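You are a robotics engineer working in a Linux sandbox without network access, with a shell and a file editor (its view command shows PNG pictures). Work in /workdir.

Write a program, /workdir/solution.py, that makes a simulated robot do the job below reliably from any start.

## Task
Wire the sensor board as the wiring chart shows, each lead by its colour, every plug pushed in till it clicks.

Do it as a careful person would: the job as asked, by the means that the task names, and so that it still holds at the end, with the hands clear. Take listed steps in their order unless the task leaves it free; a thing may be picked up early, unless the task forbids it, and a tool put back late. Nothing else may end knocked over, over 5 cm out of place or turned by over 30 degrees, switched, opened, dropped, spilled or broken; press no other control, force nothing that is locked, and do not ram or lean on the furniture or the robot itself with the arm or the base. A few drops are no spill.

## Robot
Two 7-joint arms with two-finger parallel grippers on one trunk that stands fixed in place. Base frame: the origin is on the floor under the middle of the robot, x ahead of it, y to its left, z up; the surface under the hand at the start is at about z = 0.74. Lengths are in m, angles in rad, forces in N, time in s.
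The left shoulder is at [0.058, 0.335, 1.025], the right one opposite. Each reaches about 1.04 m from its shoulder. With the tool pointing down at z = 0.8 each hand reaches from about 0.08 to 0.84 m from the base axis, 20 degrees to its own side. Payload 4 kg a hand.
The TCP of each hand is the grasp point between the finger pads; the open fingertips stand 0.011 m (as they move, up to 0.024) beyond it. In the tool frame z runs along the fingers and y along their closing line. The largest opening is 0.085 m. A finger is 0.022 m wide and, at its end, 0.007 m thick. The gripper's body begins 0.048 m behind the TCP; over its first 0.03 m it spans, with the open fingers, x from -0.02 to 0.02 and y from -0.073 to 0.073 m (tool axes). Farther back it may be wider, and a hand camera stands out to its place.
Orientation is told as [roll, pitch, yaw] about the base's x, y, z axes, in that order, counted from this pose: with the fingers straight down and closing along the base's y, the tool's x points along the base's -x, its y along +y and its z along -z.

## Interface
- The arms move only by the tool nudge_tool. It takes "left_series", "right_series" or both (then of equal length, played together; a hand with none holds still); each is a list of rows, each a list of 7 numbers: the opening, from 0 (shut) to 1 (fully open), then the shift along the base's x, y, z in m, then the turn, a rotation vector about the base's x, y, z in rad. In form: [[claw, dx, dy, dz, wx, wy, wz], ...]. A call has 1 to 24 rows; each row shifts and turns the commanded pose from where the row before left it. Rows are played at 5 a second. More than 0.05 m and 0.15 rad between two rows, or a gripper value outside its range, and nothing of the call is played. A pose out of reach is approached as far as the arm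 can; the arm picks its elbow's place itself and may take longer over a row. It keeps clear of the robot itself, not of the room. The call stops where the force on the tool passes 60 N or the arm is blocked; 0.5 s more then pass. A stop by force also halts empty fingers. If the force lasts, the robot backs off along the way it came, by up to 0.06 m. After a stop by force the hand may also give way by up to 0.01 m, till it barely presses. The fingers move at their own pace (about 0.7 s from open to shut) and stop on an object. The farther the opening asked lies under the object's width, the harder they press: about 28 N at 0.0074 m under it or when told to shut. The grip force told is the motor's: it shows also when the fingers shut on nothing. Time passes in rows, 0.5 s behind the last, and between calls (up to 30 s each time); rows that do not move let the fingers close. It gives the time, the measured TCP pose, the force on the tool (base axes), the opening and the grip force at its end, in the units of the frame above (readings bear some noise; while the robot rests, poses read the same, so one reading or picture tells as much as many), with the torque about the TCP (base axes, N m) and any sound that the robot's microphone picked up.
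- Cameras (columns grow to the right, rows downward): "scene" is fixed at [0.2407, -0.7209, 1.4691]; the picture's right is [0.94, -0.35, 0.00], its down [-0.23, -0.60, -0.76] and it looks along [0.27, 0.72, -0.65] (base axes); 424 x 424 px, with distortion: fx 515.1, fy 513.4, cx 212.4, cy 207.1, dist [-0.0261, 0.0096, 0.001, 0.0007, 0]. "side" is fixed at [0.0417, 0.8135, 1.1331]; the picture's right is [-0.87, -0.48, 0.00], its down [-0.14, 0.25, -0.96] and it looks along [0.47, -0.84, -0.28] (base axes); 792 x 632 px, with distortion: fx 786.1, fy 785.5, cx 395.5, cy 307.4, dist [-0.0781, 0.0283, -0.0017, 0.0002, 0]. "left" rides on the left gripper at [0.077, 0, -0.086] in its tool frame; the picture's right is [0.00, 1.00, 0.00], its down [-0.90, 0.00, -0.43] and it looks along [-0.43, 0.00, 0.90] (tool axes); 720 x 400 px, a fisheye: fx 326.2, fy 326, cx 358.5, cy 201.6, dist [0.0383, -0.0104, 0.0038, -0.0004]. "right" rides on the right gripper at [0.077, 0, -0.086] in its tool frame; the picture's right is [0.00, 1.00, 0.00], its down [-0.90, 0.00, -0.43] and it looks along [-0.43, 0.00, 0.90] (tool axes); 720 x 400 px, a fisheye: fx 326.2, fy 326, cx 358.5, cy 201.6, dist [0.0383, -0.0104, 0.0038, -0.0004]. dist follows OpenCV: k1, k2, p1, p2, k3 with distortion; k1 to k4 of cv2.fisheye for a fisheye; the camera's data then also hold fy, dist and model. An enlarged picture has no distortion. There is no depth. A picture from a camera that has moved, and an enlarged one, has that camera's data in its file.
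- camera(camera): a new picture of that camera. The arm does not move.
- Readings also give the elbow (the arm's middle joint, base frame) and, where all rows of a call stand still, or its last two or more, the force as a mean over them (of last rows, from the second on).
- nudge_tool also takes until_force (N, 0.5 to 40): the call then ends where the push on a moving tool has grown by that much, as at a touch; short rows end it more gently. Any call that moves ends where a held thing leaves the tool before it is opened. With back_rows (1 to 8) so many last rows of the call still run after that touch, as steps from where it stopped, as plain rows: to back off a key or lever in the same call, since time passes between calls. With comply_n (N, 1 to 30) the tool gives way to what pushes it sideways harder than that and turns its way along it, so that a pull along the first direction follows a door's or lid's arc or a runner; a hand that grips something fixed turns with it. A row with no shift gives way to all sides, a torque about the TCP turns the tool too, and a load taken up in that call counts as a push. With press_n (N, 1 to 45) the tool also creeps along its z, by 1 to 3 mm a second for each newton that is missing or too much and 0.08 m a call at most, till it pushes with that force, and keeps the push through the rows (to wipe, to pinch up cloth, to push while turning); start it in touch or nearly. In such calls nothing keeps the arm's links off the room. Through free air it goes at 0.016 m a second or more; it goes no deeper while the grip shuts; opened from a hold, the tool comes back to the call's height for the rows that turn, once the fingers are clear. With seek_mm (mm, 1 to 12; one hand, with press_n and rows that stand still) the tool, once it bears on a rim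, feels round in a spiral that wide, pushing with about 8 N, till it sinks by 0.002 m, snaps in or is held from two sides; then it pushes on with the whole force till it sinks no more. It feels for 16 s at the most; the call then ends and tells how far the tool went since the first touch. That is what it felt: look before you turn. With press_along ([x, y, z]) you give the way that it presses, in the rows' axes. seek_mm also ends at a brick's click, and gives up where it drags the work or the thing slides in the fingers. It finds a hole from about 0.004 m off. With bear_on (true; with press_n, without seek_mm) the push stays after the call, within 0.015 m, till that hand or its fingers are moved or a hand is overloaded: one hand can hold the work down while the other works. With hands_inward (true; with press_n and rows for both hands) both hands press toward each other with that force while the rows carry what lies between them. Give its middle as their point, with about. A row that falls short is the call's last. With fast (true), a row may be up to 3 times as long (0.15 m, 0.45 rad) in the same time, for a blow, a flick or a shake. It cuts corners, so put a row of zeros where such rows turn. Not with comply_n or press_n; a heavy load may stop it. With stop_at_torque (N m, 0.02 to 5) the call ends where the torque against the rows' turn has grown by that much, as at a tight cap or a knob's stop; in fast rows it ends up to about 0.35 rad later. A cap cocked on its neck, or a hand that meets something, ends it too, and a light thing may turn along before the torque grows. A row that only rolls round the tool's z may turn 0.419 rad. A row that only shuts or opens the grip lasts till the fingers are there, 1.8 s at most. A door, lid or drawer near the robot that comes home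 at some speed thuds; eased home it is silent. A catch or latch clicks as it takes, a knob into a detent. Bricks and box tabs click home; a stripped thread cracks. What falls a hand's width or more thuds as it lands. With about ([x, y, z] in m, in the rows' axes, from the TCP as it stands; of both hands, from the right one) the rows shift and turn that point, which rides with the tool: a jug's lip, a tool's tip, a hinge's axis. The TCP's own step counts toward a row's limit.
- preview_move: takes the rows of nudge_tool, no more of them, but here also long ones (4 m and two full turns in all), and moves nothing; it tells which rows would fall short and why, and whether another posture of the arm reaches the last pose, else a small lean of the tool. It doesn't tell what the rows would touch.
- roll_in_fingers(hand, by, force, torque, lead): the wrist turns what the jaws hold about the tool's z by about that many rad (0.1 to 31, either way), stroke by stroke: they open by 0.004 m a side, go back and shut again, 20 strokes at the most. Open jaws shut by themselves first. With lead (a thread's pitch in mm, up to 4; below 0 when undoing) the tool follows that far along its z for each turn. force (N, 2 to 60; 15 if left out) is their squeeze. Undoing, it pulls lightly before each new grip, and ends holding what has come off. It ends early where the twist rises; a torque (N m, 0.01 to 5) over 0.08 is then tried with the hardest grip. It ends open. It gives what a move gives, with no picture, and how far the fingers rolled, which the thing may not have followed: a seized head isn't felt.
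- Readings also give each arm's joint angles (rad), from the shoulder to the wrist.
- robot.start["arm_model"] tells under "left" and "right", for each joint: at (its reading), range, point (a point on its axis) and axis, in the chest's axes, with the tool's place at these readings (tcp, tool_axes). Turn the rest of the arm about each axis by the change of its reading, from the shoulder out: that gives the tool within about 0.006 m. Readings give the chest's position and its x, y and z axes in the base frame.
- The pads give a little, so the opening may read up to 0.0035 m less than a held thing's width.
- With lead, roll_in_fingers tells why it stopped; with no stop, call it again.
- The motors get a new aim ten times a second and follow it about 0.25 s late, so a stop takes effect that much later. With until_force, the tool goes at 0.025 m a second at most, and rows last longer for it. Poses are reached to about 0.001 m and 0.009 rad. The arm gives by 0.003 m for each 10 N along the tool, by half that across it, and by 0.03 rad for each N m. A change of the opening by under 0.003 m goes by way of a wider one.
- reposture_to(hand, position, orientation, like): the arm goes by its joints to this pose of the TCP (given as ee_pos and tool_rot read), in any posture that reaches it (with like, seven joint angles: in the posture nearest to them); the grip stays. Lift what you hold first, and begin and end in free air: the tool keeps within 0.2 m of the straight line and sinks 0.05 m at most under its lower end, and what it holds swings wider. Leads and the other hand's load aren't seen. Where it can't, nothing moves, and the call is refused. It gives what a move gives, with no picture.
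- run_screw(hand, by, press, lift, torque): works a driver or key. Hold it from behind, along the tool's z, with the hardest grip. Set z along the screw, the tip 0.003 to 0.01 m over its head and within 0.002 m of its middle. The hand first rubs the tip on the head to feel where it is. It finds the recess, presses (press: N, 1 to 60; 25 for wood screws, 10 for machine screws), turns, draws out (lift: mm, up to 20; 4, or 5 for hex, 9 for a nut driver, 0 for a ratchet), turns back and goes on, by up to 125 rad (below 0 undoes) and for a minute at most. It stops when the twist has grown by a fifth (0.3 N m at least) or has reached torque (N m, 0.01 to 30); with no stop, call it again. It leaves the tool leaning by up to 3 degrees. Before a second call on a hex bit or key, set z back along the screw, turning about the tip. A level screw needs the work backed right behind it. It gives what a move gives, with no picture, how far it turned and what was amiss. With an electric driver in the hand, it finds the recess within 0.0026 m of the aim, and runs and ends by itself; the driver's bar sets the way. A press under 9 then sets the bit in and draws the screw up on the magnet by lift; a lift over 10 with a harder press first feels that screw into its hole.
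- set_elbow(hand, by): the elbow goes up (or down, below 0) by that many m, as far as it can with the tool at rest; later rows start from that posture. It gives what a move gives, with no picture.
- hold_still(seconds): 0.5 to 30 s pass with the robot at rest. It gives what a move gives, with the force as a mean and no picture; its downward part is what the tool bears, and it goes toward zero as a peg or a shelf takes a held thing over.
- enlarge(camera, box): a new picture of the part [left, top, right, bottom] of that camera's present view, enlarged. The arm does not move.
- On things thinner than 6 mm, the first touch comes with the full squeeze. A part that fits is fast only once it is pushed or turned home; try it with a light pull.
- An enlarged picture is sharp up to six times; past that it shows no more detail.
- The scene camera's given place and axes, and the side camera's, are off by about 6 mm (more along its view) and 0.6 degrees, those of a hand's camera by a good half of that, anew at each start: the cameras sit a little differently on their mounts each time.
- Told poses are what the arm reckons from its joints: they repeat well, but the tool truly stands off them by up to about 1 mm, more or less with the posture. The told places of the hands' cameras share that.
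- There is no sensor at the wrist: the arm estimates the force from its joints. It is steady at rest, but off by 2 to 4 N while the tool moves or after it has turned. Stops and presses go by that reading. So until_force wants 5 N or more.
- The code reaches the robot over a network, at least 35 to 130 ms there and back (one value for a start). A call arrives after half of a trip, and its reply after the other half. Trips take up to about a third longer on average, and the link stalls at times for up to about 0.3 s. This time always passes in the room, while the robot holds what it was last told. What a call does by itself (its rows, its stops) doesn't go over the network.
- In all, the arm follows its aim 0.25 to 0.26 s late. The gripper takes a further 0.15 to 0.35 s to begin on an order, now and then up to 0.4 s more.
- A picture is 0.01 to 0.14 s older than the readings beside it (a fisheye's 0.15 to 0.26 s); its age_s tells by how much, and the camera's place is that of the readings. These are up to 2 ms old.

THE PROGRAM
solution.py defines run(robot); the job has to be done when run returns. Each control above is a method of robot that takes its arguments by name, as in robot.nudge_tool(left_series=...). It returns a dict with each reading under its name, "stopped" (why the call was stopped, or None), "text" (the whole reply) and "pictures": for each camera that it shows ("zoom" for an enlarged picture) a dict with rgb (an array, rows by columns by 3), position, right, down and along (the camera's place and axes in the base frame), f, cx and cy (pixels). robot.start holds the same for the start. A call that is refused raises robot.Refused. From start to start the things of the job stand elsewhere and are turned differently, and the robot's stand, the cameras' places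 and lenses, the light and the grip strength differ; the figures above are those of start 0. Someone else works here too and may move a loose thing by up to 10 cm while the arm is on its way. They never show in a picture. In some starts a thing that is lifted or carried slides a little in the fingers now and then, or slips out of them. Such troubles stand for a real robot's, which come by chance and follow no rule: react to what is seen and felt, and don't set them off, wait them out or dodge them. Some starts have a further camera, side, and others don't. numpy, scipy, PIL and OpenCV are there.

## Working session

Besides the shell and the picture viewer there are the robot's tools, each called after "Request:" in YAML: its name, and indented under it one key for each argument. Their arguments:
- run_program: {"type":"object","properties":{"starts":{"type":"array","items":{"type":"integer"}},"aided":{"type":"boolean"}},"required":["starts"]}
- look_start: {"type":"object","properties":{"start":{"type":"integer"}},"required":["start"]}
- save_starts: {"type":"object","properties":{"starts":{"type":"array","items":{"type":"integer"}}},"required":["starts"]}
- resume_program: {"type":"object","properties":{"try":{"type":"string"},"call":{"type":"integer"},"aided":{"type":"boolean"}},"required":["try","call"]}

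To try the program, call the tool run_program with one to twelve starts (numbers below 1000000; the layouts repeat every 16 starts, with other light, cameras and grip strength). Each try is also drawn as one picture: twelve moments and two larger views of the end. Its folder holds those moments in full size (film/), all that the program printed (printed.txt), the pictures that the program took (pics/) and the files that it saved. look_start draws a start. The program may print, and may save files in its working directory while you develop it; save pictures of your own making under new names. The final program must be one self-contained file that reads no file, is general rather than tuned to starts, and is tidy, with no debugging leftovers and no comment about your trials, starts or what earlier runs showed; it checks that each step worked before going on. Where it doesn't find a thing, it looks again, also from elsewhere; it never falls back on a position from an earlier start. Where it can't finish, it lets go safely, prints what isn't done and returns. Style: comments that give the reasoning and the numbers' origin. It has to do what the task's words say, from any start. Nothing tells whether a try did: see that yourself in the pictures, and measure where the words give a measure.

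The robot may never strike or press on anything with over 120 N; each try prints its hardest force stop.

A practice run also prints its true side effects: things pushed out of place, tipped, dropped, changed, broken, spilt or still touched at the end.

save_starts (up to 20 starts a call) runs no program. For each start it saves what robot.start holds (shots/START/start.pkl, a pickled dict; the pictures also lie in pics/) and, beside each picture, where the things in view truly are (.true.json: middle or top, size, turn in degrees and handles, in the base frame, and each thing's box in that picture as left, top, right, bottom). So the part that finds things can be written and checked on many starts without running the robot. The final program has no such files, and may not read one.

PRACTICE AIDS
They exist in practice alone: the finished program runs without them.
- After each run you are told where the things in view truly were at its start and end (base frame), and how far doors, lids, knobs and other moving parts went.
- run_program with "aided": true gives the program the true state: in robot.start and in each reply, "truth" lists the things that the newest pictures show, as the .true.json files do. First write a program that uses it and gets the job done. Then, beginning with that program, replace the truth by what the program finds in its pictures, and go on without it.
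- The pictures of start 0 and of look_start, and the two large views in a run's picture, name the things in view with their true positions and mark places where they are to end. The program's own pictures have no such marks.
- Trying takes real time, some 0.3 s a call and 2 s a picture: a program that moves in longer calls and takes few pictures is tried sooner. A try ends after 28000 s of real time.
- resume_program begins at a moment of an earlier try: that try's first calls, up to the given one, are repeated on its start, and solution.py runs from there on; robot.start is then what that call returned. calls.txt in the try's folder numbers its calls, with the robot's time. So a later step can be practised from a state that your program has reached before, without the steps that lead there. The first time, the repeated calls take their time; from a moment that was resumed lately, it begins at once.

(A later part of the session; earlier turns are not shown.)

Request:
run_program:
  starts: [48000,731201,260002,905603,512019,377616,64017,830418,199995,441608,650399,987653]

```text
start 48000: the program ran to its end; ended at 893 s after 458 calls; force stops 0; side effects: none; picture: runs/036_start48000/film.png
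truly, at the start (base frame, m): yellow lead middle [0.434, 0.34, 0.743]; yellow plug middle [0.363, 0.18, 0.748], turned -178.0 degrees; yellow plug middle [0.412, 0.175, 0.748], turned -160.0 degrees; purple lead middle [0.323, -0.176, 0.743]; purple plug middle [0.269, -0.014, 0.747], turned -169.0 degrees; purple plug middle [0.31, -0.005, 0.747], turned -169.0 degrees; blue lead middle [0.387, 0.241, 0.745]; blue plug middle [0.414, 0.064, 0.747], turned 12.0 degrees; blue plug middle [0.447, 0.095, 0.747], turned 4.0 degrees; green lead middle [0.305, 0.252, 0.743]; green plug middle [0.275, 0.084, 0.747], turned 177.0 degrees; green plug middle [0.317, 0.082, 0.747], turned 177.0 degrees; orange lead middle [0.464, -0.233, 0.743]; orange plug middle [0.382, -0.083, 0.747], turned -159.0 degrees; orange plug middle [0.421, -0.067, 0.747], turned -159.0 degrees; wiring chart middle [0.805, -0.035, 0.903], turned -92.0 degrees
truly, at the end (base frame, m): yellow lead middle [0.412, 0.176, 0.777]; yellow plug middle [0.543, 0.017, 0.789], turned 100.0 degrees; yellow plug middle [0.543, 0.375, 0.789], turned 85.0 degrees; purple lead middle [0.39, 0.093, 0.757]; purple plug middle [0.543, 0.22, 0.789], turned 65.0 degrees; purple plug middle [0.543, -0.051, 0.79], turned 86.0 degrees; blue lead middle [0.41, -0.029, 0.767]; blue plug middle [0.543, 0.085, 0.79], turned -96.0 degrees; blue plug middle [0.543, -0.19, 0.79], turned -93.0 degrees; green lead middle [0.383, -0.19, 0.77]; green plug middle [0.543, -0.286, 0.789], turned 104.0 degrees; green plug middle [0.543, -0.085, 0.789], turned 85.0 degrees; orange lead middle [0.432, -0.198, 0.76]; orange plug middle [0.543, -0.38, 0.789], turned -48.0 degrees; orange plug middle [0.543, -0.017, 0.789], turned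 67.0 degrees
Chart: the lead of hue 223 joins port 1 to the device -0.191 m left of the block.
Chart: the lead of hue 47 joins port 3 to the device +0.375 m left of the block.
Chart: the lead of hue 22 joins port 4 to the device -0.380 m left of the block.
Chart: the lead of hue 268 joins port 5 to the device +0.221 m left of the block.
Chart: the lead of hue 133 joins port 6 to the device -0.285 m left of the block.
lead 4: clicked into port 4.
lead 4: clicked into the device for port 4.
lead 6: clicked into the device for port 6.
lead 6: clicked into port 6.
lead 5: clicked into the device for port 5.
Setback: lead 5 has no room for the fingers there.
lead 5: is drawn out of the device for port 5, to be laid anew.
lead 5: clicked into the device for port 5.
lead 5: clicked into port 5.
lead 1: clicked into port 1.
Setback: lead 1 has no room for the fingers there.
lead 1: is caught, and is laid down early.
lead 1: shifted by a hold 231 mm from its tip.
Setback: lead 1 has no room for the fingers there.
Setback: the fingers shut to 6.7 mm on lead 1.
lead 1: shifted by a hold 17 mm from its tip.
lead 1: clicked into the device for port 1.
lead 3: clicked into port 3.
lead 3: clicked into the device for port 3.
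All leads are plugged in.

start 731201: the program ran to its end; ended at 912 s after 485 calls; force stops 0; side effects: none; picture: runs/036_start731201/film.png
truly, at the start (base frame, m): yellow lead middle [0.577, 0.103, 0.743]; yellow plug middle [0.507, -0.053, 0.747], turned 163.0 degrees; yellow plug middle [0.547, -0.065, 0.747], turned 162.0 degrees; purple lead middle [0.559, -0.441, 0.745]; purple plug middle [0.456, -0.3, 0.748], turned -144.0 degrees; purple plug middle [0.497, -0.286, 0.748], turned 2.0 degrees; blue lead middle [0.701, 0.127, 0.781]; blue plug middle [0.607, 0.008, 0.747], turned -30.0 degrees; blue plug middle [0.643, -0.012, 0.747], turned -31.0 degrees; green lead middle [0.38, 0.162, 0.741]; green plug middle [0.416, -0.006, 0.747], turned -160.0 degrees; green plug middle [0.455, 0.009, 0.747], turned -160.0 degrees; orange lead middle [0.559, -0.355, 0.744]; orange plug middle [0.615, -0.192, 0.747], turned -29.0 degrees; orange plug middle [0.653, -0.216, 0.747], turned -17.0 degrees
truly, at the end (base frame, m): yellow lead middle [0.581, 0.096, 0.756]; yellow plug middle [0.693, 0.275, 0.789], turned -149.0 degrees; yellow plug middle [0.693, -0.083, 0.789], turned 100.0 degrees; purple lead middle [0.557, -0.057, 0.761]; purple plug middle [0.693, -0.151, 0.789], turned -92.0 degrees; purple plug middle [0.693, 0.121, 0.789], turned 86.0 degrees; blue lead middle [0.583, -0.144, 0.763]; blue plug middle [0.693, -0.015, 0.789], turned 133.0 degrees; blue plug middle [0.693, -0.29, 0.79], turned 90.0 degrees; green lead middle [0.562, -0.256, 0.763]; green plug middle [0.693, -0.185, 0.789], turned -97.0 degrees; green plug middle [0.694, -0.385, 0.79], turned 90.0 degrees; orange lead middle [0.568, -0.283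, 0.779]; orange plug middle [0.693, -0.117, 0.789], turned -84.0 degrees; orange plug middle [0.694, -0.48, 0.789], turned -91.0 degrees
Chart: the lead of hue 222 joins port 1 to the device -0.190 m left of the block.
Chart: the lead of hue 47 joins port 3 to the device +0.374 m left of the block.
Chart: the lead of hue 22 joins port 4 to the device -0.379 m left of the block.
Chart: the lead of hue 269 joins port 5 to the device +0.220 m left of the block.
Chart: the lead of hue 132 joins port 6 to the device -0.284 m left of the block.
Setback: a lead slipped out of the left hand.
lead 6: clicked into port 6.
lead 6: clicked into the device for port 6.
lead 3: clicked into port 3.
lead 3: clicked into the device for port 3.
lead 1: clicked into port 1.
lead 1: clicked into the device for port 1.
lead 4: shifted by a hold 125 mm from its tip.
lead 4: clicked into port 4.
lead 4: shifted by a hold 216 mm from its tip.
lead 4: clicked into the device for port 4.
lead 5: shifted by a hold -3 mm from its tip.
lead 5: shifted by a hold -3 mm from its tip.
Setback: lead 5 has no room for the fingers there.
Setback: no plug of lead 5 is plainly there.
lead 5: shifted by a hold -3 mm from its tip.
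lead 5: clicked into the device for port 5.
lead 5: clicked into port 5.
All leads are plugged in.

start 260002: the program ran to its end; ended at 879 s after 440 calls; force stops 0; side effects: none; picture: runs/036_start260002/film.png
truly, at the start (base frame, m): yellow lead middle [0.524, 0.252, 0.743]; yellow plug middle [0.494, 0.082, 0.747], turned -6.0 degrees; yellow plug middle [0.534, 0.085, 0.747], turned -180.0 degrees; purple lead middle [0.498, -0.312, 0.744]; purple plug middle [0.457, -0.153, 0.747], turned -7.0 degrees; purple plug middle [0.526, -0.133, 0.748], turned -172.0 degrees; blue lead middle [0.616, 0.27, 0.743]; blue plug middle [0.582, 0.108, 0.747], turned -12.0 degrees; blue plug middle [0.623, 0.096, 0.747], turned 2.0 degrees; green lead middle [0.4, 0.348, 0.743]; green plug middle [0.445, 0.183, 0.747], turned -157.0 degrees; green plug middle [0.484, 0.199, 0.747], turned -157.0 degrees; orange lead middle [0.546, -0.202, 0.743]; orange plug middle [0.583, -0.035, 0.747], turned 161.0 degrees; orange plug middle [0.622, -0.048, 0.747], turned 144.0 degrees
truly, at the end (base frame, m): yellow lead middle [0.556, 0.193, 0.757]; yellow plug middle [0.693, 0.017, 0.789], turned -131.0 degrees; yellow plug middle [0.693, 0.375, 0.79], turned 122.0 degrees; purple lead middle [0.56, 0.084, 0.759]; purple plug middle [0.693, -0.051, 0.789], turned 73.0 degrees; purple plug middle [0.693, 0.22, 0.789], turned 84.0 degrees; blue lead middle [0.542, -0.057, 0.757]; blue plug middle [0.693, -0.191, 0.789], turned 96.0 degrees; blue plug middle [0.693, 0.085, 0.789], turned 96.0 degrees; green lead middle [0.534, -0.182, 0.768]; green plug middle [0.693, -0.285, 0.789], turned -101.0 degrees; green plug middle [0.693, -0.085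, 0.79], turned 89.0 degrees; orange lead middle [0.582, -0.164, 0.775]; orange plug middle [0.693, -0.38, 0.79], turned 88.0 degrees; orange plug middle [0.693, -0.017, 0.79], turned -90.0 degrees
Chart: the lead of hue 223 joins port 1 to the device -0.192 m left of the block.
Chart: the lead of hue 46 joins port 3 to the device +0.374 m left of the block.
Chart: the lead of hue 20 joins port 4 to the device -0.382 m left of the block.
Chart: the lead of hue 267 joins port 5 to the device +0.220 m left of the block.
Chart: the lead of hue 135 joins port 6 to the device -0.286 m left of the block.
lead 3: clicked into port 3.
lead 3: clicked into the device for port 3.
lead 1: clicked into the device for port 1.
lead 1: clicked into port 1.
lead 6: clicked into the device for port 6.
lead 6: clicked into port 6.
lead 5: clicked into port 5.
lead 5: clicked into the device for port 5.
Setback: lead 4 has no room for the fingers there.
Setback: lead 4 has no room for the fingers there.
Setback: lead 4 has no room for the fingers there.
lead 4: shifted by a hold 105 mm from its tip.
Setback: no plug of lead 4 is plainly there.
Setback: the plug of lead 4 is not squarely in the fingers.
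lead 4: clicked into port 4.
lead 4: clicked into the device for port 4.
All leads are plugged in.

start 905603: the program ran to its end; ended at 667 s after 362 calls; force stops 0; side effects: none; picture: runs/036_start905603/film.png
truly, at the start (base frame, m): yellow lead middle [0.376, 0.188, 0.747]; yellow plug middle [0.409, 0.023, 0.747], turned -159.0 degrees; yellow plug middle [0.449, 0.038, 0.747], turned -159.0 degrees; purple lead middle [0.371, -0.318, 0.744]; purple plug middle [0.353, -0.147, 0.747], turned 0.0 degrees; purple plug middle [0.394, -0.151, 0.747], turned -179.0 degrees; blue lead middle [0.432, 0.287, 0.745]; blue plug middle [0.517, 0.14, 0.747], turned -138.0 degrees; blue plug middle [0.556, 0.167, 0.747], turned -146.0 degrees; green lead middle [0.42, 0.327, 0.743]; green plug middle [0.316, 0.192, 0.747], turned 151.0 degrees; green plug middle [0.351, 0.171, 0.747], turned 153.0 degrees; orange lead middle [0.467, -0.225, 0.744]; orange plug middle [0.532, -0.071, 0.747], turned 159.0 degrees; orange plug middle [0.571, -0.087, 0.747], turned 150.0 degrees; wiring chart middle [0.795, -0.019, 0.903], turned -90.0 degrees
truly, at the end (base frame, m): yellow lead middle [0.489, 0.193, 0.763]; yellow plug middle [0.593, 0.375, 0.789], turned -99.0 degrees; yellow plug middle [0.593, 0.017, 0.79], turned 91.0 degrees; purple lead middle [0.478, 0.082, 0.763]; purple plug middle [0.593, -0.051, 0.79], turned -89.0 degrees; purple plug middle [0.593, 0.22, 0.789], turned -81.0 degrees; blue lead middle [0.442, -0.057, 0.757]; blue plug middle [0.593, -0.19, 0.789], turned -111.0 degrees; blue plug middle [0.593, 0.085, 0.789], turned 93.0 degrees; green lead middle [0.486, -0.156, 0.767]; green plug middle [0.593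, -0.085, 0.79], turned -93.0 degrees; green plug middle [0.593, -0.285, 0.789], turned 94.0 degrees; orange lead middle [0.456, -0.187, 0.763]; orange plug middle [0.593, -0.017, 0.789], turned 81.0 degrees; orange plug middle [0.594, -0.38, 0.79], turned 91.0 degrees
Chart: the lead of hue 223 joins port 1 to the device -0.186 m left of the block.
Chart: the lead of hue 46 joins port 3 to the device +0.375 m left of the block.
Chart: the lead of hue 21 joins port 4 to the device -0.377 m left of the block.
Chart: the lead of hue 269 joins port 5 to the device +0.220 m left of the block.
Chart: the lead of hue 133 joins port 6 to the device -0.282 m left of the block.
lead 4: clicked into port 4.
lead 4: clicked into the device for port 4.
lead 1: clicked into the device for port 1.
lead 1: clicked into port 1.
lead 3: clicked into the device for port 3.
lead 3: clicked into port 3.
Setback: lead 5 has no room for the fingers there.
lead 6: clicked into the device for port 6.
lead 6: clicked into port 6.
lead 5: clicked into port 5.
lead 5: clicked into the device for port 5.
All leads are plugged in.

start 512019: the program ran to its end; ended at 879 s after 461 calls; force stops 0; side effects: none; picture: runs/036_start512019/film.png
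truly, at the start (base frame, m): yellow lead middle [0.376, 0.188, 0.747]; yellow plug middle [0.41, 0.023, 0.747], turned -159.0 degrees; yellow plug middle [0.449, 0.038, 0.747], turned -159.0 degrees; purple lead middle [0.371, -0.318, 0.744]; purple plug middle [0.353, -0.147, 0.747], turned 0.0 degrees; purple plug middle [0.394, -0.151, 0.747], turned -179.0 degrees; blue lead middle [0.432, 0.286, 0.745]; blue plug middle [0.517, 0.14, 0.747], turned -138.0 degrees; blue plug middle [0.556, 0.167, 0.747], turned -146.0 degrees; green lead middle [0.42, 0.327, 0.743]; green plug middle [0.316, 0.192, 0.747], turned 151.0 degrees; green plug middle [0.351, 0.171, 0.747], turned 153.0 degrees; orange lead middle [0.466, -0.225, 0.744]; orange plug middle [0.532, -0.071, 0.747], turned 159.0 degrees; orange plug middle [0.571, -0.087, 0.747], turned 150.0 degrees; wiring chart middle [0.795, -0.019, 0.903], turned -90.0 degrees
truly, at the end (base frame, m): yellow lead middle [0.466, 0.183, 0.772]; yellow plug middle [0.593, 0.375, 0.79], turned -95.0 degrees; yellow plug middle [0.593, 0.017, 0.79], turned -95.0 degrees; purple lead middle [0.439, 0.086, 0.764]; purple plug middle [0.593, -0.052, 0.79], turned -105.0 degrees; purple plug middle [0.593, 0.22, 0.789], turned 93.0 degrees; blue lead middle [0.442, -0.052, 0.758]; blue plug middle [0.593, -0.19, 0.79], turned -96.0 degrees; blue plug middle [0.593, 0.085, 0.79], turned -96.0 degrees; green lead middle [0.433, -0.192, 0.759]; green plug middle [0.593, -0.285, 0.789], turned 94.0 degrees; green plug middle [0.593, -0.085, 0.79], turned 98.0 degrees; orange lead middle [0.456, -0.198, 0.759]; orange plug middle [0.593, -0.017, 0.79], turned 88.0 degrees; orange plug middle [0.593, -0.38, 0.79], turned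 -37.0 degrees
Chart: the lead of hue 223 joins port 1 to the device -0.189 m left of the block.
Chart: the lead of hue 47 joins port 3 to the device +0.375 m left of the block.
Chart: the lead of hue 21 joins port 4 to the device -0.380 m left of the block.
Chart: the lead of hue 268 joins port 5 to the device +0.220 m left of the block.
Chart: the lead of hue 134 joins port 6 to the device -0.284 m left of the block.
lead 4: clicked into port 4.
lead 4: clicked into the device for port 4.
lead 1: clicked into the device for port 1.
lead 1: clicked into port 1.
Setback: lead 3 has no room for the fingers there.
Setback: lead 3 has no room for the fingers there.
lead 5: clicked into port 5.
lead 5: clicked into the device for port 5.
lead 6: shifted by a hold 329 mm from its tip.
Setback: lead 3 has no room for the fingers there.
Setback: lead 3 has no room for the fingers there.
lead 3: shifted by a hold 67 mm from its tip.
lead 3: clicked into port 3.
lead 3: clicked into the device for port 3.
Setback: lead 6 has no room for the fingers there.
lead 6: shifted by a hold 81 mm from its tip.
lead 6: clicked into the device for port 6.
lead 6: clicked into port 6.
All leads are plugged in.

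start 377616: the program ran to its end; ended at 669 s after 363 calls; force stops 0; side effects: none; picture: runs/036_start377616/film.png
truly, at the start (base frame, m): yellow lead middle [0.434, 0.34, 0.743]; yellow plug middle [0.363, 0.18, 0.748], turned -178.0 degrees; yellow plug middle [0.412, 0.175, 0.748], turned -160.0 degrees; purple lead middle [0.323, -0.176, 0.743]; purple plug middle [0.269, -0.014, 0.747], turned -169.0 degrees; purple plug middle [0.31, -0.005, 0.747], turned -169.0 degrees; blue lead middle [0.387, 0.241, 0.745]; blue plug middle [0.414, 0.064, 0.747], turned 12.0 degrees; blue plug middle [0.447, 0.095, 0.747], turned 4.0 degrees; green lead middle [0.305, 0.252, 0.743]; green plug middle [0.275, 0.084, 0.747], turned 177.0 degrees; green plug middle [0.317, 0.082, 0.747], turned 177.0 degrees; orange lead middle [0.464, -0.233, 0.743]; orange plug middle [0.382, -0.083, 0.747], turned -159.0 degrees; orange plug middle [0.421, -0.067, 0.747], turned -159.0 degrees
truly, at the end (base frame, m): yellow lead middle [0.403, 0.193, 0.761]; yellow plug middle [0.543, 0.017, 0.79], turned -98.0 degrees; yellow plug middle [0.543, 0.375, 0.789], turned -160.0 degrees; purple lead middle [0.407, 0.091, 0.758]; purple plug middle [0.543, 0.22, 0.79], turned 80.0 degrees; purple plug middle [0.543, -0.051, 0.789], turned 73.0 degrees; blue lead middle [0.39, -0.044, 0.761]; blue plug middle [0.543, -0.19, 0.789], turned 100.0 degrees; blue plug middle [0.543, 0.085, 0.789], turned -126.0 degrees; green lead middle [0.383, -0.188, 0.759]; green plug middle [0.543, -0.285, 0.789], turned 100.0 degrees; green plug middle [0.543, -0.085, 0.789], turned -108.0 degrees; orange lead middle [0.406, -0.194, 0.761]; orange plug middle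 [0.543, -0.017, 0.789], turned 65.0 degrees; orange plug middle [0.543, -0.38, 0.789], turned 91.0 degrees
Chart: the lead of hue 223 joins port 1 to the device -0.190 m left of the block.
Chart: the lead of hue 47 joins port 3 to the device +0.376 m left of the block.
Chart: the lead of hue 21 joins port 4 to the device -0.380 m left of the block.
Chart: the lead of hue 267 joins port 5 to the device +0.220 m left of the block.
Chart: the lead of hue 134 joins port 6 to the device -0.285 m left of the block.
lead 4: clicked into port 4.
lead 4: clicked into the device for port 4.
lead 5: clicked into the device for port 5.
lead 5: clicked into port 5.
lead 6: clicked into the device for port 6.
lead 6: clicked into port 6.
Setback: lead 3 has no room for the fingers there.
lead 1: clicked into port 1.
lead 1: clicked into the device for port 1.
lead 3: clicked into port 3.
lead 3: clicked into the device for port 3.
All leads are plugged in.

start 64017: the program ran to its end; ended at 971 s after 513 calls; force stops 0; side effects: none; picture: runs/036_start64017/film.png
truly, at the start (base frame, m): yellow lead middle [0.577, 0.103, 0.743]; yellow plug middle [0.507, -0.053, 0.747], turned 163.0 degrees; yellow plug middle [0.547, -0.065, 0.747], turned 162.0 degrees; purple lead middle [0.558, -0.441, 0.745]; purple plug middle [0.456, -0.3, 0.748], turned -144.0 degrees; purple plug middle [0.496, -0.286, 0.748], turned 2.0 degrees; blue lead middle [0.701, 0.127, 0.781]; blue plug middle [0.607, 0.008, 0.747], turned -30.0 degrees; blue plug middle [0.643, -0.013, 0.747], turned -31.0 degrees; green lead middle [0.38, 0.162, 0.741]; green plug middle [0.416, -0.006, 0.747], turned -160.0 degrees; green plug middle [0.455, 0.008, 0.747], turned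 -160.0 degrees; orange lead middle [0.559, -0.355, 0.744]; orange plug middle [0.615, -0.192, 0.747], turned -29.0 degrees; orange plug middle [0.653, -0.216, 0.747], turned -17.0 degrees
truly, at the end (base frame, m): yellow lead middle [0.564, 0.1, 0.766]; yellow plug middle [0.693, 0.275, 0.789], turned -91.0 degrees; yellow plug middle [0.693, -0.083, 0.789], turned -111.0 degrees; purple lead middle [0.553, -0.062, 0.763]; purple plug middle [0.693, 0.12, 0.789], turned -84.0 degrees; purple plug middle [0.693, -0.15, 0.79], turned -87.0 degrees; blue lead middle [0.646, -0.154, 0.771]; blue plug middle [0.693, -0.015, 0.789], turned 98.0 degrees; blue plug middle [0.693, -0.29, 0.789], turned -89.0 degrees; green lead middle [0.552, -0.309, 0.776]; green plug middle [0.693, -0.185, 0.789], turned -103.0 degrees; green plug middle [0.693, -0.385, 0.788], turned -101.0 degrees; orange lead middle [0.555, -0.286, 0.763]; orange plug middle [0.693, -0.48, 0.789], turned -98.0 degrees; orange plug middle [0.693, -0.117, 0.789], turned -96.0 degrees
Chart: the lead of hue 223 joins port 1 to the device -0.189 m left of the block.
Chart: the lead of hue 46 joins port 3 to the device +0.376 m left of the block.
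Chart: the lead of hue 21 joins port 4 to the device -0.379 m left of the block.
Chart: the lead of hue 268 joins port 5 to the device +0.220 m left of the block.
Chart: the lead of hue 134 joins port 6 to the device -0.284 m left of the block.
lead 3: clicked into port 3.
Setback: no plug of lead 3 is plainly there.
lead 3: clicked into the device for port 3.
lead 6: clicked into the device for port 6.
lead 6: clicked into port 6.
lead 1: clicked into port 1.
lead 1: clicked into the device for port 1.
Setback: lead 4 has no room for the fingers there.
Setback: lead 5 has no room for the fingers there.
lead 5: shifted by a hold 169 mm from its tip.
Setback: lead 4 has no room for the fingers there.
Setback: lead 5 has no room for the fingers there.
lead 5: clicked into port 5.
Setback: lead 5 has no room for the fingers there.
lead 5: shifted by a hold 80 mm from its tip.
lead 5: clicked into the device for port 5.
Setback: lead 4 has no room for the fingers there.
lead 4: shifted by a hold 73 mm from its tip.
lead 4: clicked into port 4.
Setback: the plug of lead 4 is not squarely in the fingers.
lead 4: is caught, and is laid down early.
lead 4: clicked into the device for port 4.
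All leads are plugged in.

start 830418: the program ran to its end; ended at 1144 s after 588 calls; force stops 0; side effects: none; picture: runs/036_start830418/film.png
truly, at the start (base frame, m): yellow lead middle [0.524, 0.252, 0.743]; yellow plug middle [0.494, 0.082, 0.747], turned -6.0 degrees; yellow plug middle [0.534, 0.085, 0.747], turned -180.0 degrees; purple lead middle [0.498, -0.312, 0.744]; purple plug middle [0.457, -0.153, 0.747], turned -7.0 degrees; purple plug middle [0.526, -0.133, 0.748], turned -172.0 degrees; blue lead middle [0.616, 0.27, 0.743]; blue plug middle [0.582, 0.108, 0.747], turned -12.0 degrees; blue plug middle [0.623, 0.096, 0.747], turned 2.0 degrees; green lead middle [0.4, 0.348, 0.743]; green plug middle [0.445, 0.183, 0.747], turned -157.0 degrees; green plug middle [0.484, 0.199, 0.747], turned -157.0 degrees; orange lead middle [0.546, -0.202, 0.743]; orange plug middle [0.583, -0.035, 0.747], turned 161.0 degrees; orange plug middle [0.622, -0.048, 0.747], turned 144.0 degrees
truly, at the end (base frame, m): yellow lead middle [0.581, 0.196, 0.762]; yellow plug middle [0.693, 0.375, 0.789], turned -120.0 degrees; yellow plug middle [0.693, 0.017, 0.79], turned -105.0 degrees; purple lead middle [0.636, 0.077, 0.781]; purple plug middle [0.693, -0.051, 0.789], turned 94.0 degrees; purple plug middle [0.693, 0.221, 0.789], turned 85.0 degrees; blue lead middle [0.545, -0.053, 0.763]; blue plug middle [0.693, 0.085, 0.79], turned 87.0 degrees; blue plug middle [0.693, -0.19, 0.79], turned 93.0 degrees; green lead middle [0.548, -0.182, 0.759]; green plug middle [0.693, -0.085, 0.789], turned -98.0 degrees; green plug middle [0.693, -0.285, 0.789], turned -109.0 degrees; orange lead middle [0.575, -0.199, 0.767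]; orange plug middle [0.693, -0.38, 0.789], turned -88.0 degrees; orange plug middle [0.693, -0.017, 0.789], turned 84.0 degrees
Chart: the lead of hue 224 joins port 1 to the device -0.191 m left of the block.
Chart: the lead of hue 47 joins port 3 to the device +0.375 m left of the block.
Chart: the lead of hue 21 joins port 4 to the device -0.381 m left of the block.
Chart: the lead of hue 268 joins port 5 to the device +0.220 m left of the block.
Chart: the lead of hue 132 joins port 6 to the device -0.286 m left of the block.
lead 3: clicked into port 3.
lead 3: clicked into the device for port 3.
lead 1: clicked into the device for port 1.
lead 1: clicked into port 1.
lead 6: clicked into port 6.
lead 6: clicked into the device for port 6.
lead 5: clicked into the device for port 5.
lead 5: clicked into port 5.
Setback: the plug of lead 4 is not squarely in the fingers.
lead 5: has come out of port 5.
Setback: the plug of lead 5 is held so that the hand would meet the board.
Setback: lead 5 has no room for the fingers there.
Setback: lead 5 has no room for the fingers there.
lead 5: is drawn out of the device for port 5, to be laid anew.
lead 5: clicked into the device for port 5.
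Setback: lead 5 has no room for the fingers there.
Setback: lead 5 has no room for the fingers there.
Setback: lead 5 has no room for the fingers there.
lead 5: shifted by a hold 87 mm from its tip.
lead 5: clicked into port 5.
lead 4: clicked into port 4.
Setback: a lead slipped out of the right hand.
lead 4: shifted by a hold 90 mm from its tip.
Setback: no plug of lead 4 is plainly there.
lead 4: clicked into the device for port 4.
All leads are plugged in.

start 199995: the program ran to its end; ended at 786 s after 409 calls; force stops 0; side effects: none; picture: runs/036_start199995/film.png
truly, at the start (base frame, m): yellow lead middle [0.398, 0.266, 0.745]; yellow plug middle [0.434, 0.102, 0.748], turned -135.0 degrees; yellow plug middle [0.469, 0.109, 0.747], turned 10.0 degrees; purple lead middle [0.387, -0.337, 0.744]; purple plug middle [0.339, -0.172, 0.747], turned -171.0 degrees; purple plug middle [0.38, -0.167, 0.747], turned -175.0 degrees; blue lead middle [0.577, 0.216, 0.743]; blue plug middle [0.519, 0.068, 0.747], turned -34.0 degrees; blue plug middle [0.554, 0.045, 0.747], turned -33.0 degrees; green lead middle [0.432, 0.217, 0.743]; green plug middle [0.312, 0.095, 0.747], turned -30.0 degrees; green plug middle [0.348, 0.074, 0.747], turned 159.0 degrees; orange lead middle [0.457, -0.254, 0.744]; orange plug middle [0.496, -0.089, 0.747], turned -16.0 degrees; orange plug middle [0.535, -0.101, 0.747], turned -22.0 degrees
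truly, at the end (base frame, m): yellow lead middle [0.455, 0.149, 0.774]; yellow plug middle [0.593, -0.033, 0.79], turned -92.0 degrees; yellow plug middle [0.593, 0.325, 0.789], turned -106.0 degrees; purple lead middle [0.441, 0.037, 0.761]; purple plug middle [0.593, 0.17, 0.789], turned 77.0 degrees; purple plug middle [0.593, -0.101, 0.79], turned 89.0 degrees; blue lead middle [0.443, -0.118, 0.758]; blue plug middle [0.593, -0.24, 0.79], turned 96.0 degrees; blue plug middle [0.593, 0.035, 0.79], turned 95.0 degrees; green lead middle [0.434, -0.239, 0.761]; green plug middle [0.594, -0.335, 0.79], turned 90.0 degrees; green plug middle [0.593, -0.135, 0.791], turned -82.0 degrees; orange lead middle [0.482, -0.249, 0.763]; orange plug middle [0.593, -0.43, 0.789], turned -85.0 degrees; orange plug middle [0.593, -0.067, 0.79], turned -88.0 degrees
Chart: the lead of hue 223 joins port 1 to the device -0.189 m left of the block.
Chart: the lead of hue 47 joins port 3 to the device +0.374 m left of the block.
Chart: the lead of hue 21 joins port 4 to the device -0.380 m left of the block.
Chart: the lead of hue 268 joins port 5 to the device +0.220 m left of the block.
Chart: the lead of hue 133 joins port 6 to the device -0.284 m left of the block.
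lead 4: clicked into port 4.
lead 4: clicked into the device for port 4.
lead 1: clicked into the device for port 1.
lead 1: clicked into port 1.
lead 3: clicked into the device for port 3.
lead 3: clicked into port 3.
lead 5: clicked into the device for port 5.
Setback: no plug of lead 5 is plainly there.
lead 5: is drawn out of the device for port 5, to be laid anew.
lead 5: clicked into the device for port 5.
lead 5: clicked into port 5.
lead 6: shifted by a hold -3 mm from its tip.
lead 6: clicked into the device for port 6.
lead 6: clicked into port 6.
All leads are plugged in.

start 441608: the program ran to its end; ended at 846 s after 440 calls; force stops 0; side effects: none; picture: runs/036_start441608/film.png
truly, at the start (base frame, m): yellow lead middle [0.588, 0.217, 0.745]; yellow plug middle [0.518, 0.063, 0.747], turned -21.0 degrees; yellow plug middle [0.564, 0.048, 0.747], turned -12.0 degrees; purple lead middle [0.387, -0.323, 0.742]; purple plug middle [0.43, -0.157, 0.747], turned -22.0 degrees; purple plug middle [0.469, -0.173, 0.747], turned -22.0 degrees; blue lead middle [0.57, 0.224, 0.745]; blue plug middle [0.641, 0.073, 0.747], turned -161.0 degrees; blue plug middle [0.673, 0.089, 0.747], turned -146.0 degrees; green lead middle [0.526, 0.266, 0.747]; green plug middle [0.401, 0.154, 0.748], turned 128.0 degrees; green plug middle [0.439, 0.125, 0.747], turned 154.0 degrees; orange lead middle [0.667, -0.313, 0.743]; orange plug middle [0.622, -0.163, 0.747], turned -148.0 degrees; orange plug middle [0.657, -0.14, 0.747], turned -149.0 degrees
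truly, at the end (base frame, m): yellow lead middle [0.562, 0.155, 0.763]; yellow plug middle [0.693, 0.325, 0.789], turned 92.0 degrees; yellow plug middle [0.693, -0.032, 0.789], turned -105.0 degrees; purple lead middle [0.543, 0.04, 0.767]; purple plug middle [0.693, -0.101, 0.789], turned -92.0 degrees; purple plug middle [0.693, 0.171, 0.789], turned 64.0 degrees; blue lead middle [0.541, -0.101, 0.766]; blue plug middle [0.693, 0.035, 0.789], turned -81.0 degrees; blue plug middle [0.693, -0.24, 0.789], turned 84.0 degrees; green lead middle [0.533, -0.238, 0.765]; green plug middle [0.693, -0.135, 0.789], turned -83.0 degrees; green plug middle [0.693, -0.335, 0.789], turned 95.0 degrees; orange lead middle [0.558, -0.235, 0.757]; orange plug middle [0.693, -0.067, 0.789], turned 58.0 degrees; orange plug middle [0.693, -0.43, 0.789], turned -76.0 degrees
Chart: the lead of hue 224 joins port 1 to the device -0.190 m left of the block.
Chart: the lead of hue 46 joins port 3 to the device +0.373 m left of the block.
Chart: the lead of hue 20 joins port 4 to the device -0.380 m left of the block.
Chart: the lead of hue 269 joins port 5 to the device +0.219 m left of the block.
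Chart: the lead of hue 132 joins port 6 to the device -0.285 m left of the block.
lead 4: clicked into port 4.
lead 4: clicked into the device for port 4.
lead 6: clicked into port 6.
lead 6: clicked into the device for port 6.
Setback: lead 1 has no room for the fingers there.
lead 5: clicked into the device for port 5.
lead 5: clicked into port 5.
lead 1: shifted by a hold 145 mm from its tip.
lead 3: clicked into port 3.
lead 3: clicked into the device for port 3.
Setback: lead 1 has no room for the fingers there.
lead 1: shifted by a hold 87 mm from its tip.
lead 1: clicked into the device for port 1.
lead 1: is drawn out of the device for port 1, to be laid anew.
lead 1: clicked into the device for port 1.
lead 1: clicked into port 1.
All leads are plugged in.

start 650399: the program ran to its end; ended at 825 s after 424 calls; force stops 0; side effects: none; picture: runs/036_start650399/film.png
truly, at the start (base frame, m): yellow lead middle [0.513, 0.122, 0.743]; yellow plug middle [0.46, -0.04, 0.747], turned 169.0 degrees; yellow plug middle [0.502, -0.048, 0.747], turned 169.0 degrees; purple lead middle [0.404, -0.343, 0.743]; purple plug middle [0.373, -0.175, 0.747], turned -177.0 degrees; purple plug middle [0.415, -0.172, 0.747], turned -177.0 degrees; blue lead middle [0.671, 0.147, 0.789]; blue plug middle [0.578, 0.04, 0.747], turned -30.0 degrees; blue plug middle [0.613, 0.02, 0.747], turned -30.0 degrees; green lead middle [0.363, 0.184, 0.743]; green plug middle [0.345, 0.014, 0.747], turned -179.0 degrees; green plug middle [0.387, 0.015, 0.747], turned -179.0 degrees; orange lead middle [0.611, -0.289, 0.743]; orange plug middle [0.585, -0.12, 0.747], turned -178.0 degrees; orange plug middle [0.627, -0.119, 0.747], turned -179.0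 degrees
truly, at the end (base frame, m): yellow lead middle [0.504, 0.097, 0.76]; yellow plug middle [0.643, -0.083, 0.789], turned -103.0 degrees; yellow plug middle [0.643, 0.275, 0.79], turned -101.0 degrees; purple lead middle [0.489, -0.017, 0.762]; purple plug middle [0.643, 0.12, 0.79], turned -81.0 degrees; purple plug middle [0.644, -0.151, 0.79], turned -89.0 degrees; blue lead middle [0.522, -0.128, 0.766]; blue plug middle [0.643, -0.015, 0.79], turned 95.0 degrees; blue plug middle [0.643, -0.29, 0.79], turned 91.0 degrees; green lead middle [0.483, -0.272, 0.776]; green plug middle [0.644, -0.385, 0.79], turned -89.0 degrees; green plug middle [0.643, -0.185, 0.789], turned -96.0 degrees; orange lead middle [0.505, -0.297, 0.769]; orange plug middle [0.643, -0.117, 0.79], turned -61.0 degrees; orange plug middle [0.644, -0.48, 0.79], turned 91.0 degrees
Chart: the lead of hue 223 joins port 1 to the device -0.190 m left of the block.
Chart: the lead of hue 46 joins port 3 to the device +0.377 m left of the block.
Chart: the lead of hue 20 joins port 4 to the device -0.380 m left of the block.
Chart: the lead of hue 268 joins port 5 to the device +0.222 m left of the block.
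Chart: the lead of hue 134 joins port 6 to the device -0.285 m left of the block.
lead 4: clicked into port 4.
lead 4: clicked into the device for port 4.
lead 6: clicked into port 6.
lead 6: clicked into the device for port 6.
lead 1: clicked into port 1.
lead 1: clicked into the device for port 1.
lead 3: clicked into port 3.
lead 3: is drawn out of port 3, to be laid anew.
lead 3: clicked into port 3.
lead 3: clicked into the device for port 3.
lead 5: shifted by a hold -3 mm from its tip.
lead 5: clicked into the device for port 5.
lead 5: shifted by a hold 87 mm from its tip.
lead 5: clicked into port 5.
All leads are plugged in.

start 987653: the program ran to its end; ended at 1010 s after 545 calls; force stops 0; side effects: none; picture: runs/036_start987653/film.png
truly, at the start (base frame, m): yellow lead middle [0.459, 0.175, 0.747]; yellow plug middle [0.5, 0.013, 0.747], turned -158.0 degrees; yellow plug middle [0.539, 0.029, 0.747], turned -158.0 degrees; purple lead middle [0.414, -0.296, 0.743]; purple plug middle [0.443, -0.127, 0.747], turned 163.0 degrees; purple plug middle [0.483, -0.139, 0.747], turned 162.0 degrees; blue lead middle [0.576, 0.261, 0.744]; blue plug middle [0.621, 0.098, 0.747], turned -160.0 degrees; blue plug middle [0.66, 0.112, 0.747], turned -157.0 degrees; green lead middle [0.489, 0.283, 0.744]; green plug middle [0.417, 0.129, 0.747], turned 162.0 degrees; green plug middle [0.458, 0.115, 0.747], turned 162.0 degrees; orange lead middle [0.647, -0.287, 0.743]; orange plug middle [0.608, -0.121, 0.747], turned -174.0 degrees; orange plug middle [0.65, -0.117, 0.747], turned -175.0 degrees
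truly, at the end (base frame, m): yellow lead middle [0.602, 0.133, 0.784]; yellow plug middle [0.693, 0.375, 0.79], turned -87.0 degrees; yellow plug middle [0.693, 0.017, 0.79], turned 94.0 degrees; purple lead middle [0.541, 0.09, 0.762]; purple plug middle [0.693, 0.22, 0.79], turned -85.0 degrees; purple plug middle [0.693, -0.051, 0.79], turned -86.0 degrees; blue lead middle [0.572, -0.029, 0.769]; blue plug middle [0.693, 0.085, 0.789], turned -76.0 degrees; blue plug middle [0.693, -0.19, 0.79], turned 97.0 degrees; green lead middle [0.586, -0.121, 0.771]; green plug middle [0.693, -0.085, 0.79], turned -93.0 degrees; green plug middle [0.694, -0.285, 0.79], turned 90.0 degrees; orange lead middle [0.558, -0.198, 0.757]; orange plug middle [0.693, -0.017, 0.79], turned 77.0 degrees; orange plug middle [0.694, -0.38, 0.79], turned 82.0 degrees
Chart: the lead of hue 223 joins port 1 to the device -0.190 m left of the block.
Chart: the lead of hue 46 joins port 3 to the device +0.374 m left of the block.
Chart: the lead of hue 20 joins port 4 to the device -0.379 m left of the block.
Chart: the lead of hue 267 joins port 5 to the device +0.220 m left of the block.
Chart: the lead of hue 135 joins port 6 to the device -0.285 m left of the block.
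lead 4: clicked into port 4.
lead 4: clicked into the device for port 4.
lead 1: clicked into the device for port 1.
lead 1: clicked into port 1.
Setback: lead 3 has no room for the fingers there.
Setback: lead 3 has no room for the fingers there.
lead 5: clicked into the device for port 5.
lead 5: clicked into port 5.
lead 6: shifted by a hold 304 mm from its tip.
Setback: lead 3 has no room for the fingers there.
Setback: a lead slipped out of the left hand.
lead 5: has come out of the device for port 5.
lead 5: clicked into the device for port 5.
lead 3: clicked into port 3.
lead 3: clicked into the device for port 3.
lead 6: clicked into port 6.
Setback: no plug of lead 6 is plainly there.
Setback: lead 6 has no room for the fingers there.
lead 6: shifted by a hold 76 mm from its tip.
lead 6: clicked into the device for port 6.
lead 3: has come out of the device for port 3.
Setback: the plug of lead 3 is held so that the hand would meet the board.
lead 3: clicked into the device for port 3.
All leads are plugged in.
```

```bash
cd /workdir; md5sum solution.py runs/035_*/solution.py runs/036_*/solution.py | cut -d' ' -f1 | sort | uniq -c
for pat in 'slipped out' 'has come out' 'is drawn out' 'met something' 'not squarely' 'All leads are plugged in'; do echo "$pat: $(cat runs/03[56]_*/printed.txt | grep -c "$pat") times in $(grep -l "$pat" runs/03[56]_*/printed.txt | wc -l) tries"; done
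```

```text
     25 c812514ac1d098fe95c25187baa4b8e7
slipped out: 8 times in 7 tries
has come out: 4 times in 3 tries
is drawn out: 9 times in 9 tries
met something: 7 times in 6 tries
not squarely: 4 times in 4 tries
All leads are plugged in: 24 times in 24 tries
```

View /workdir/runs/036_start987653/film.png

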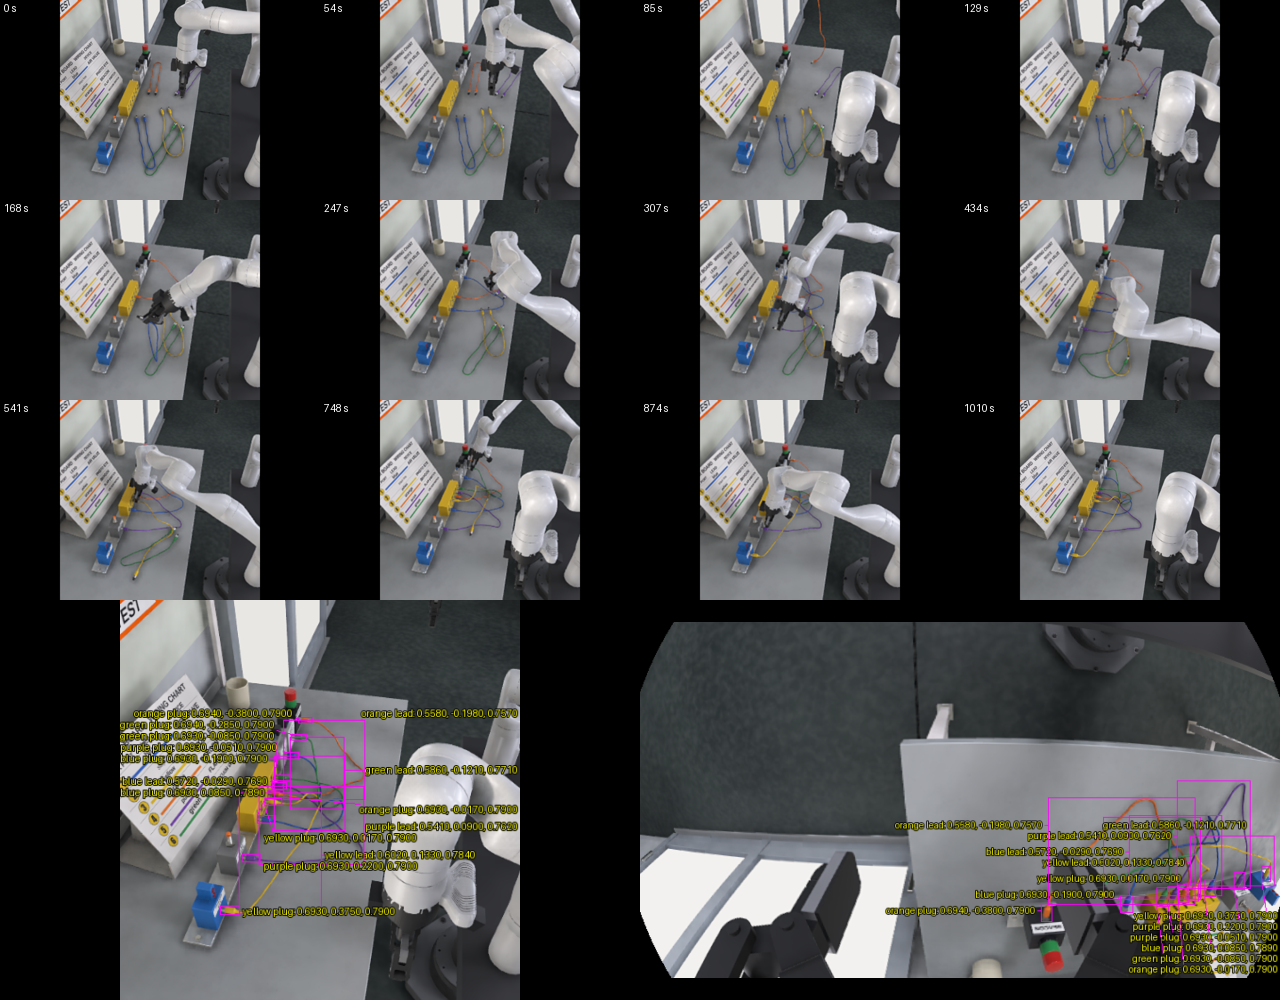

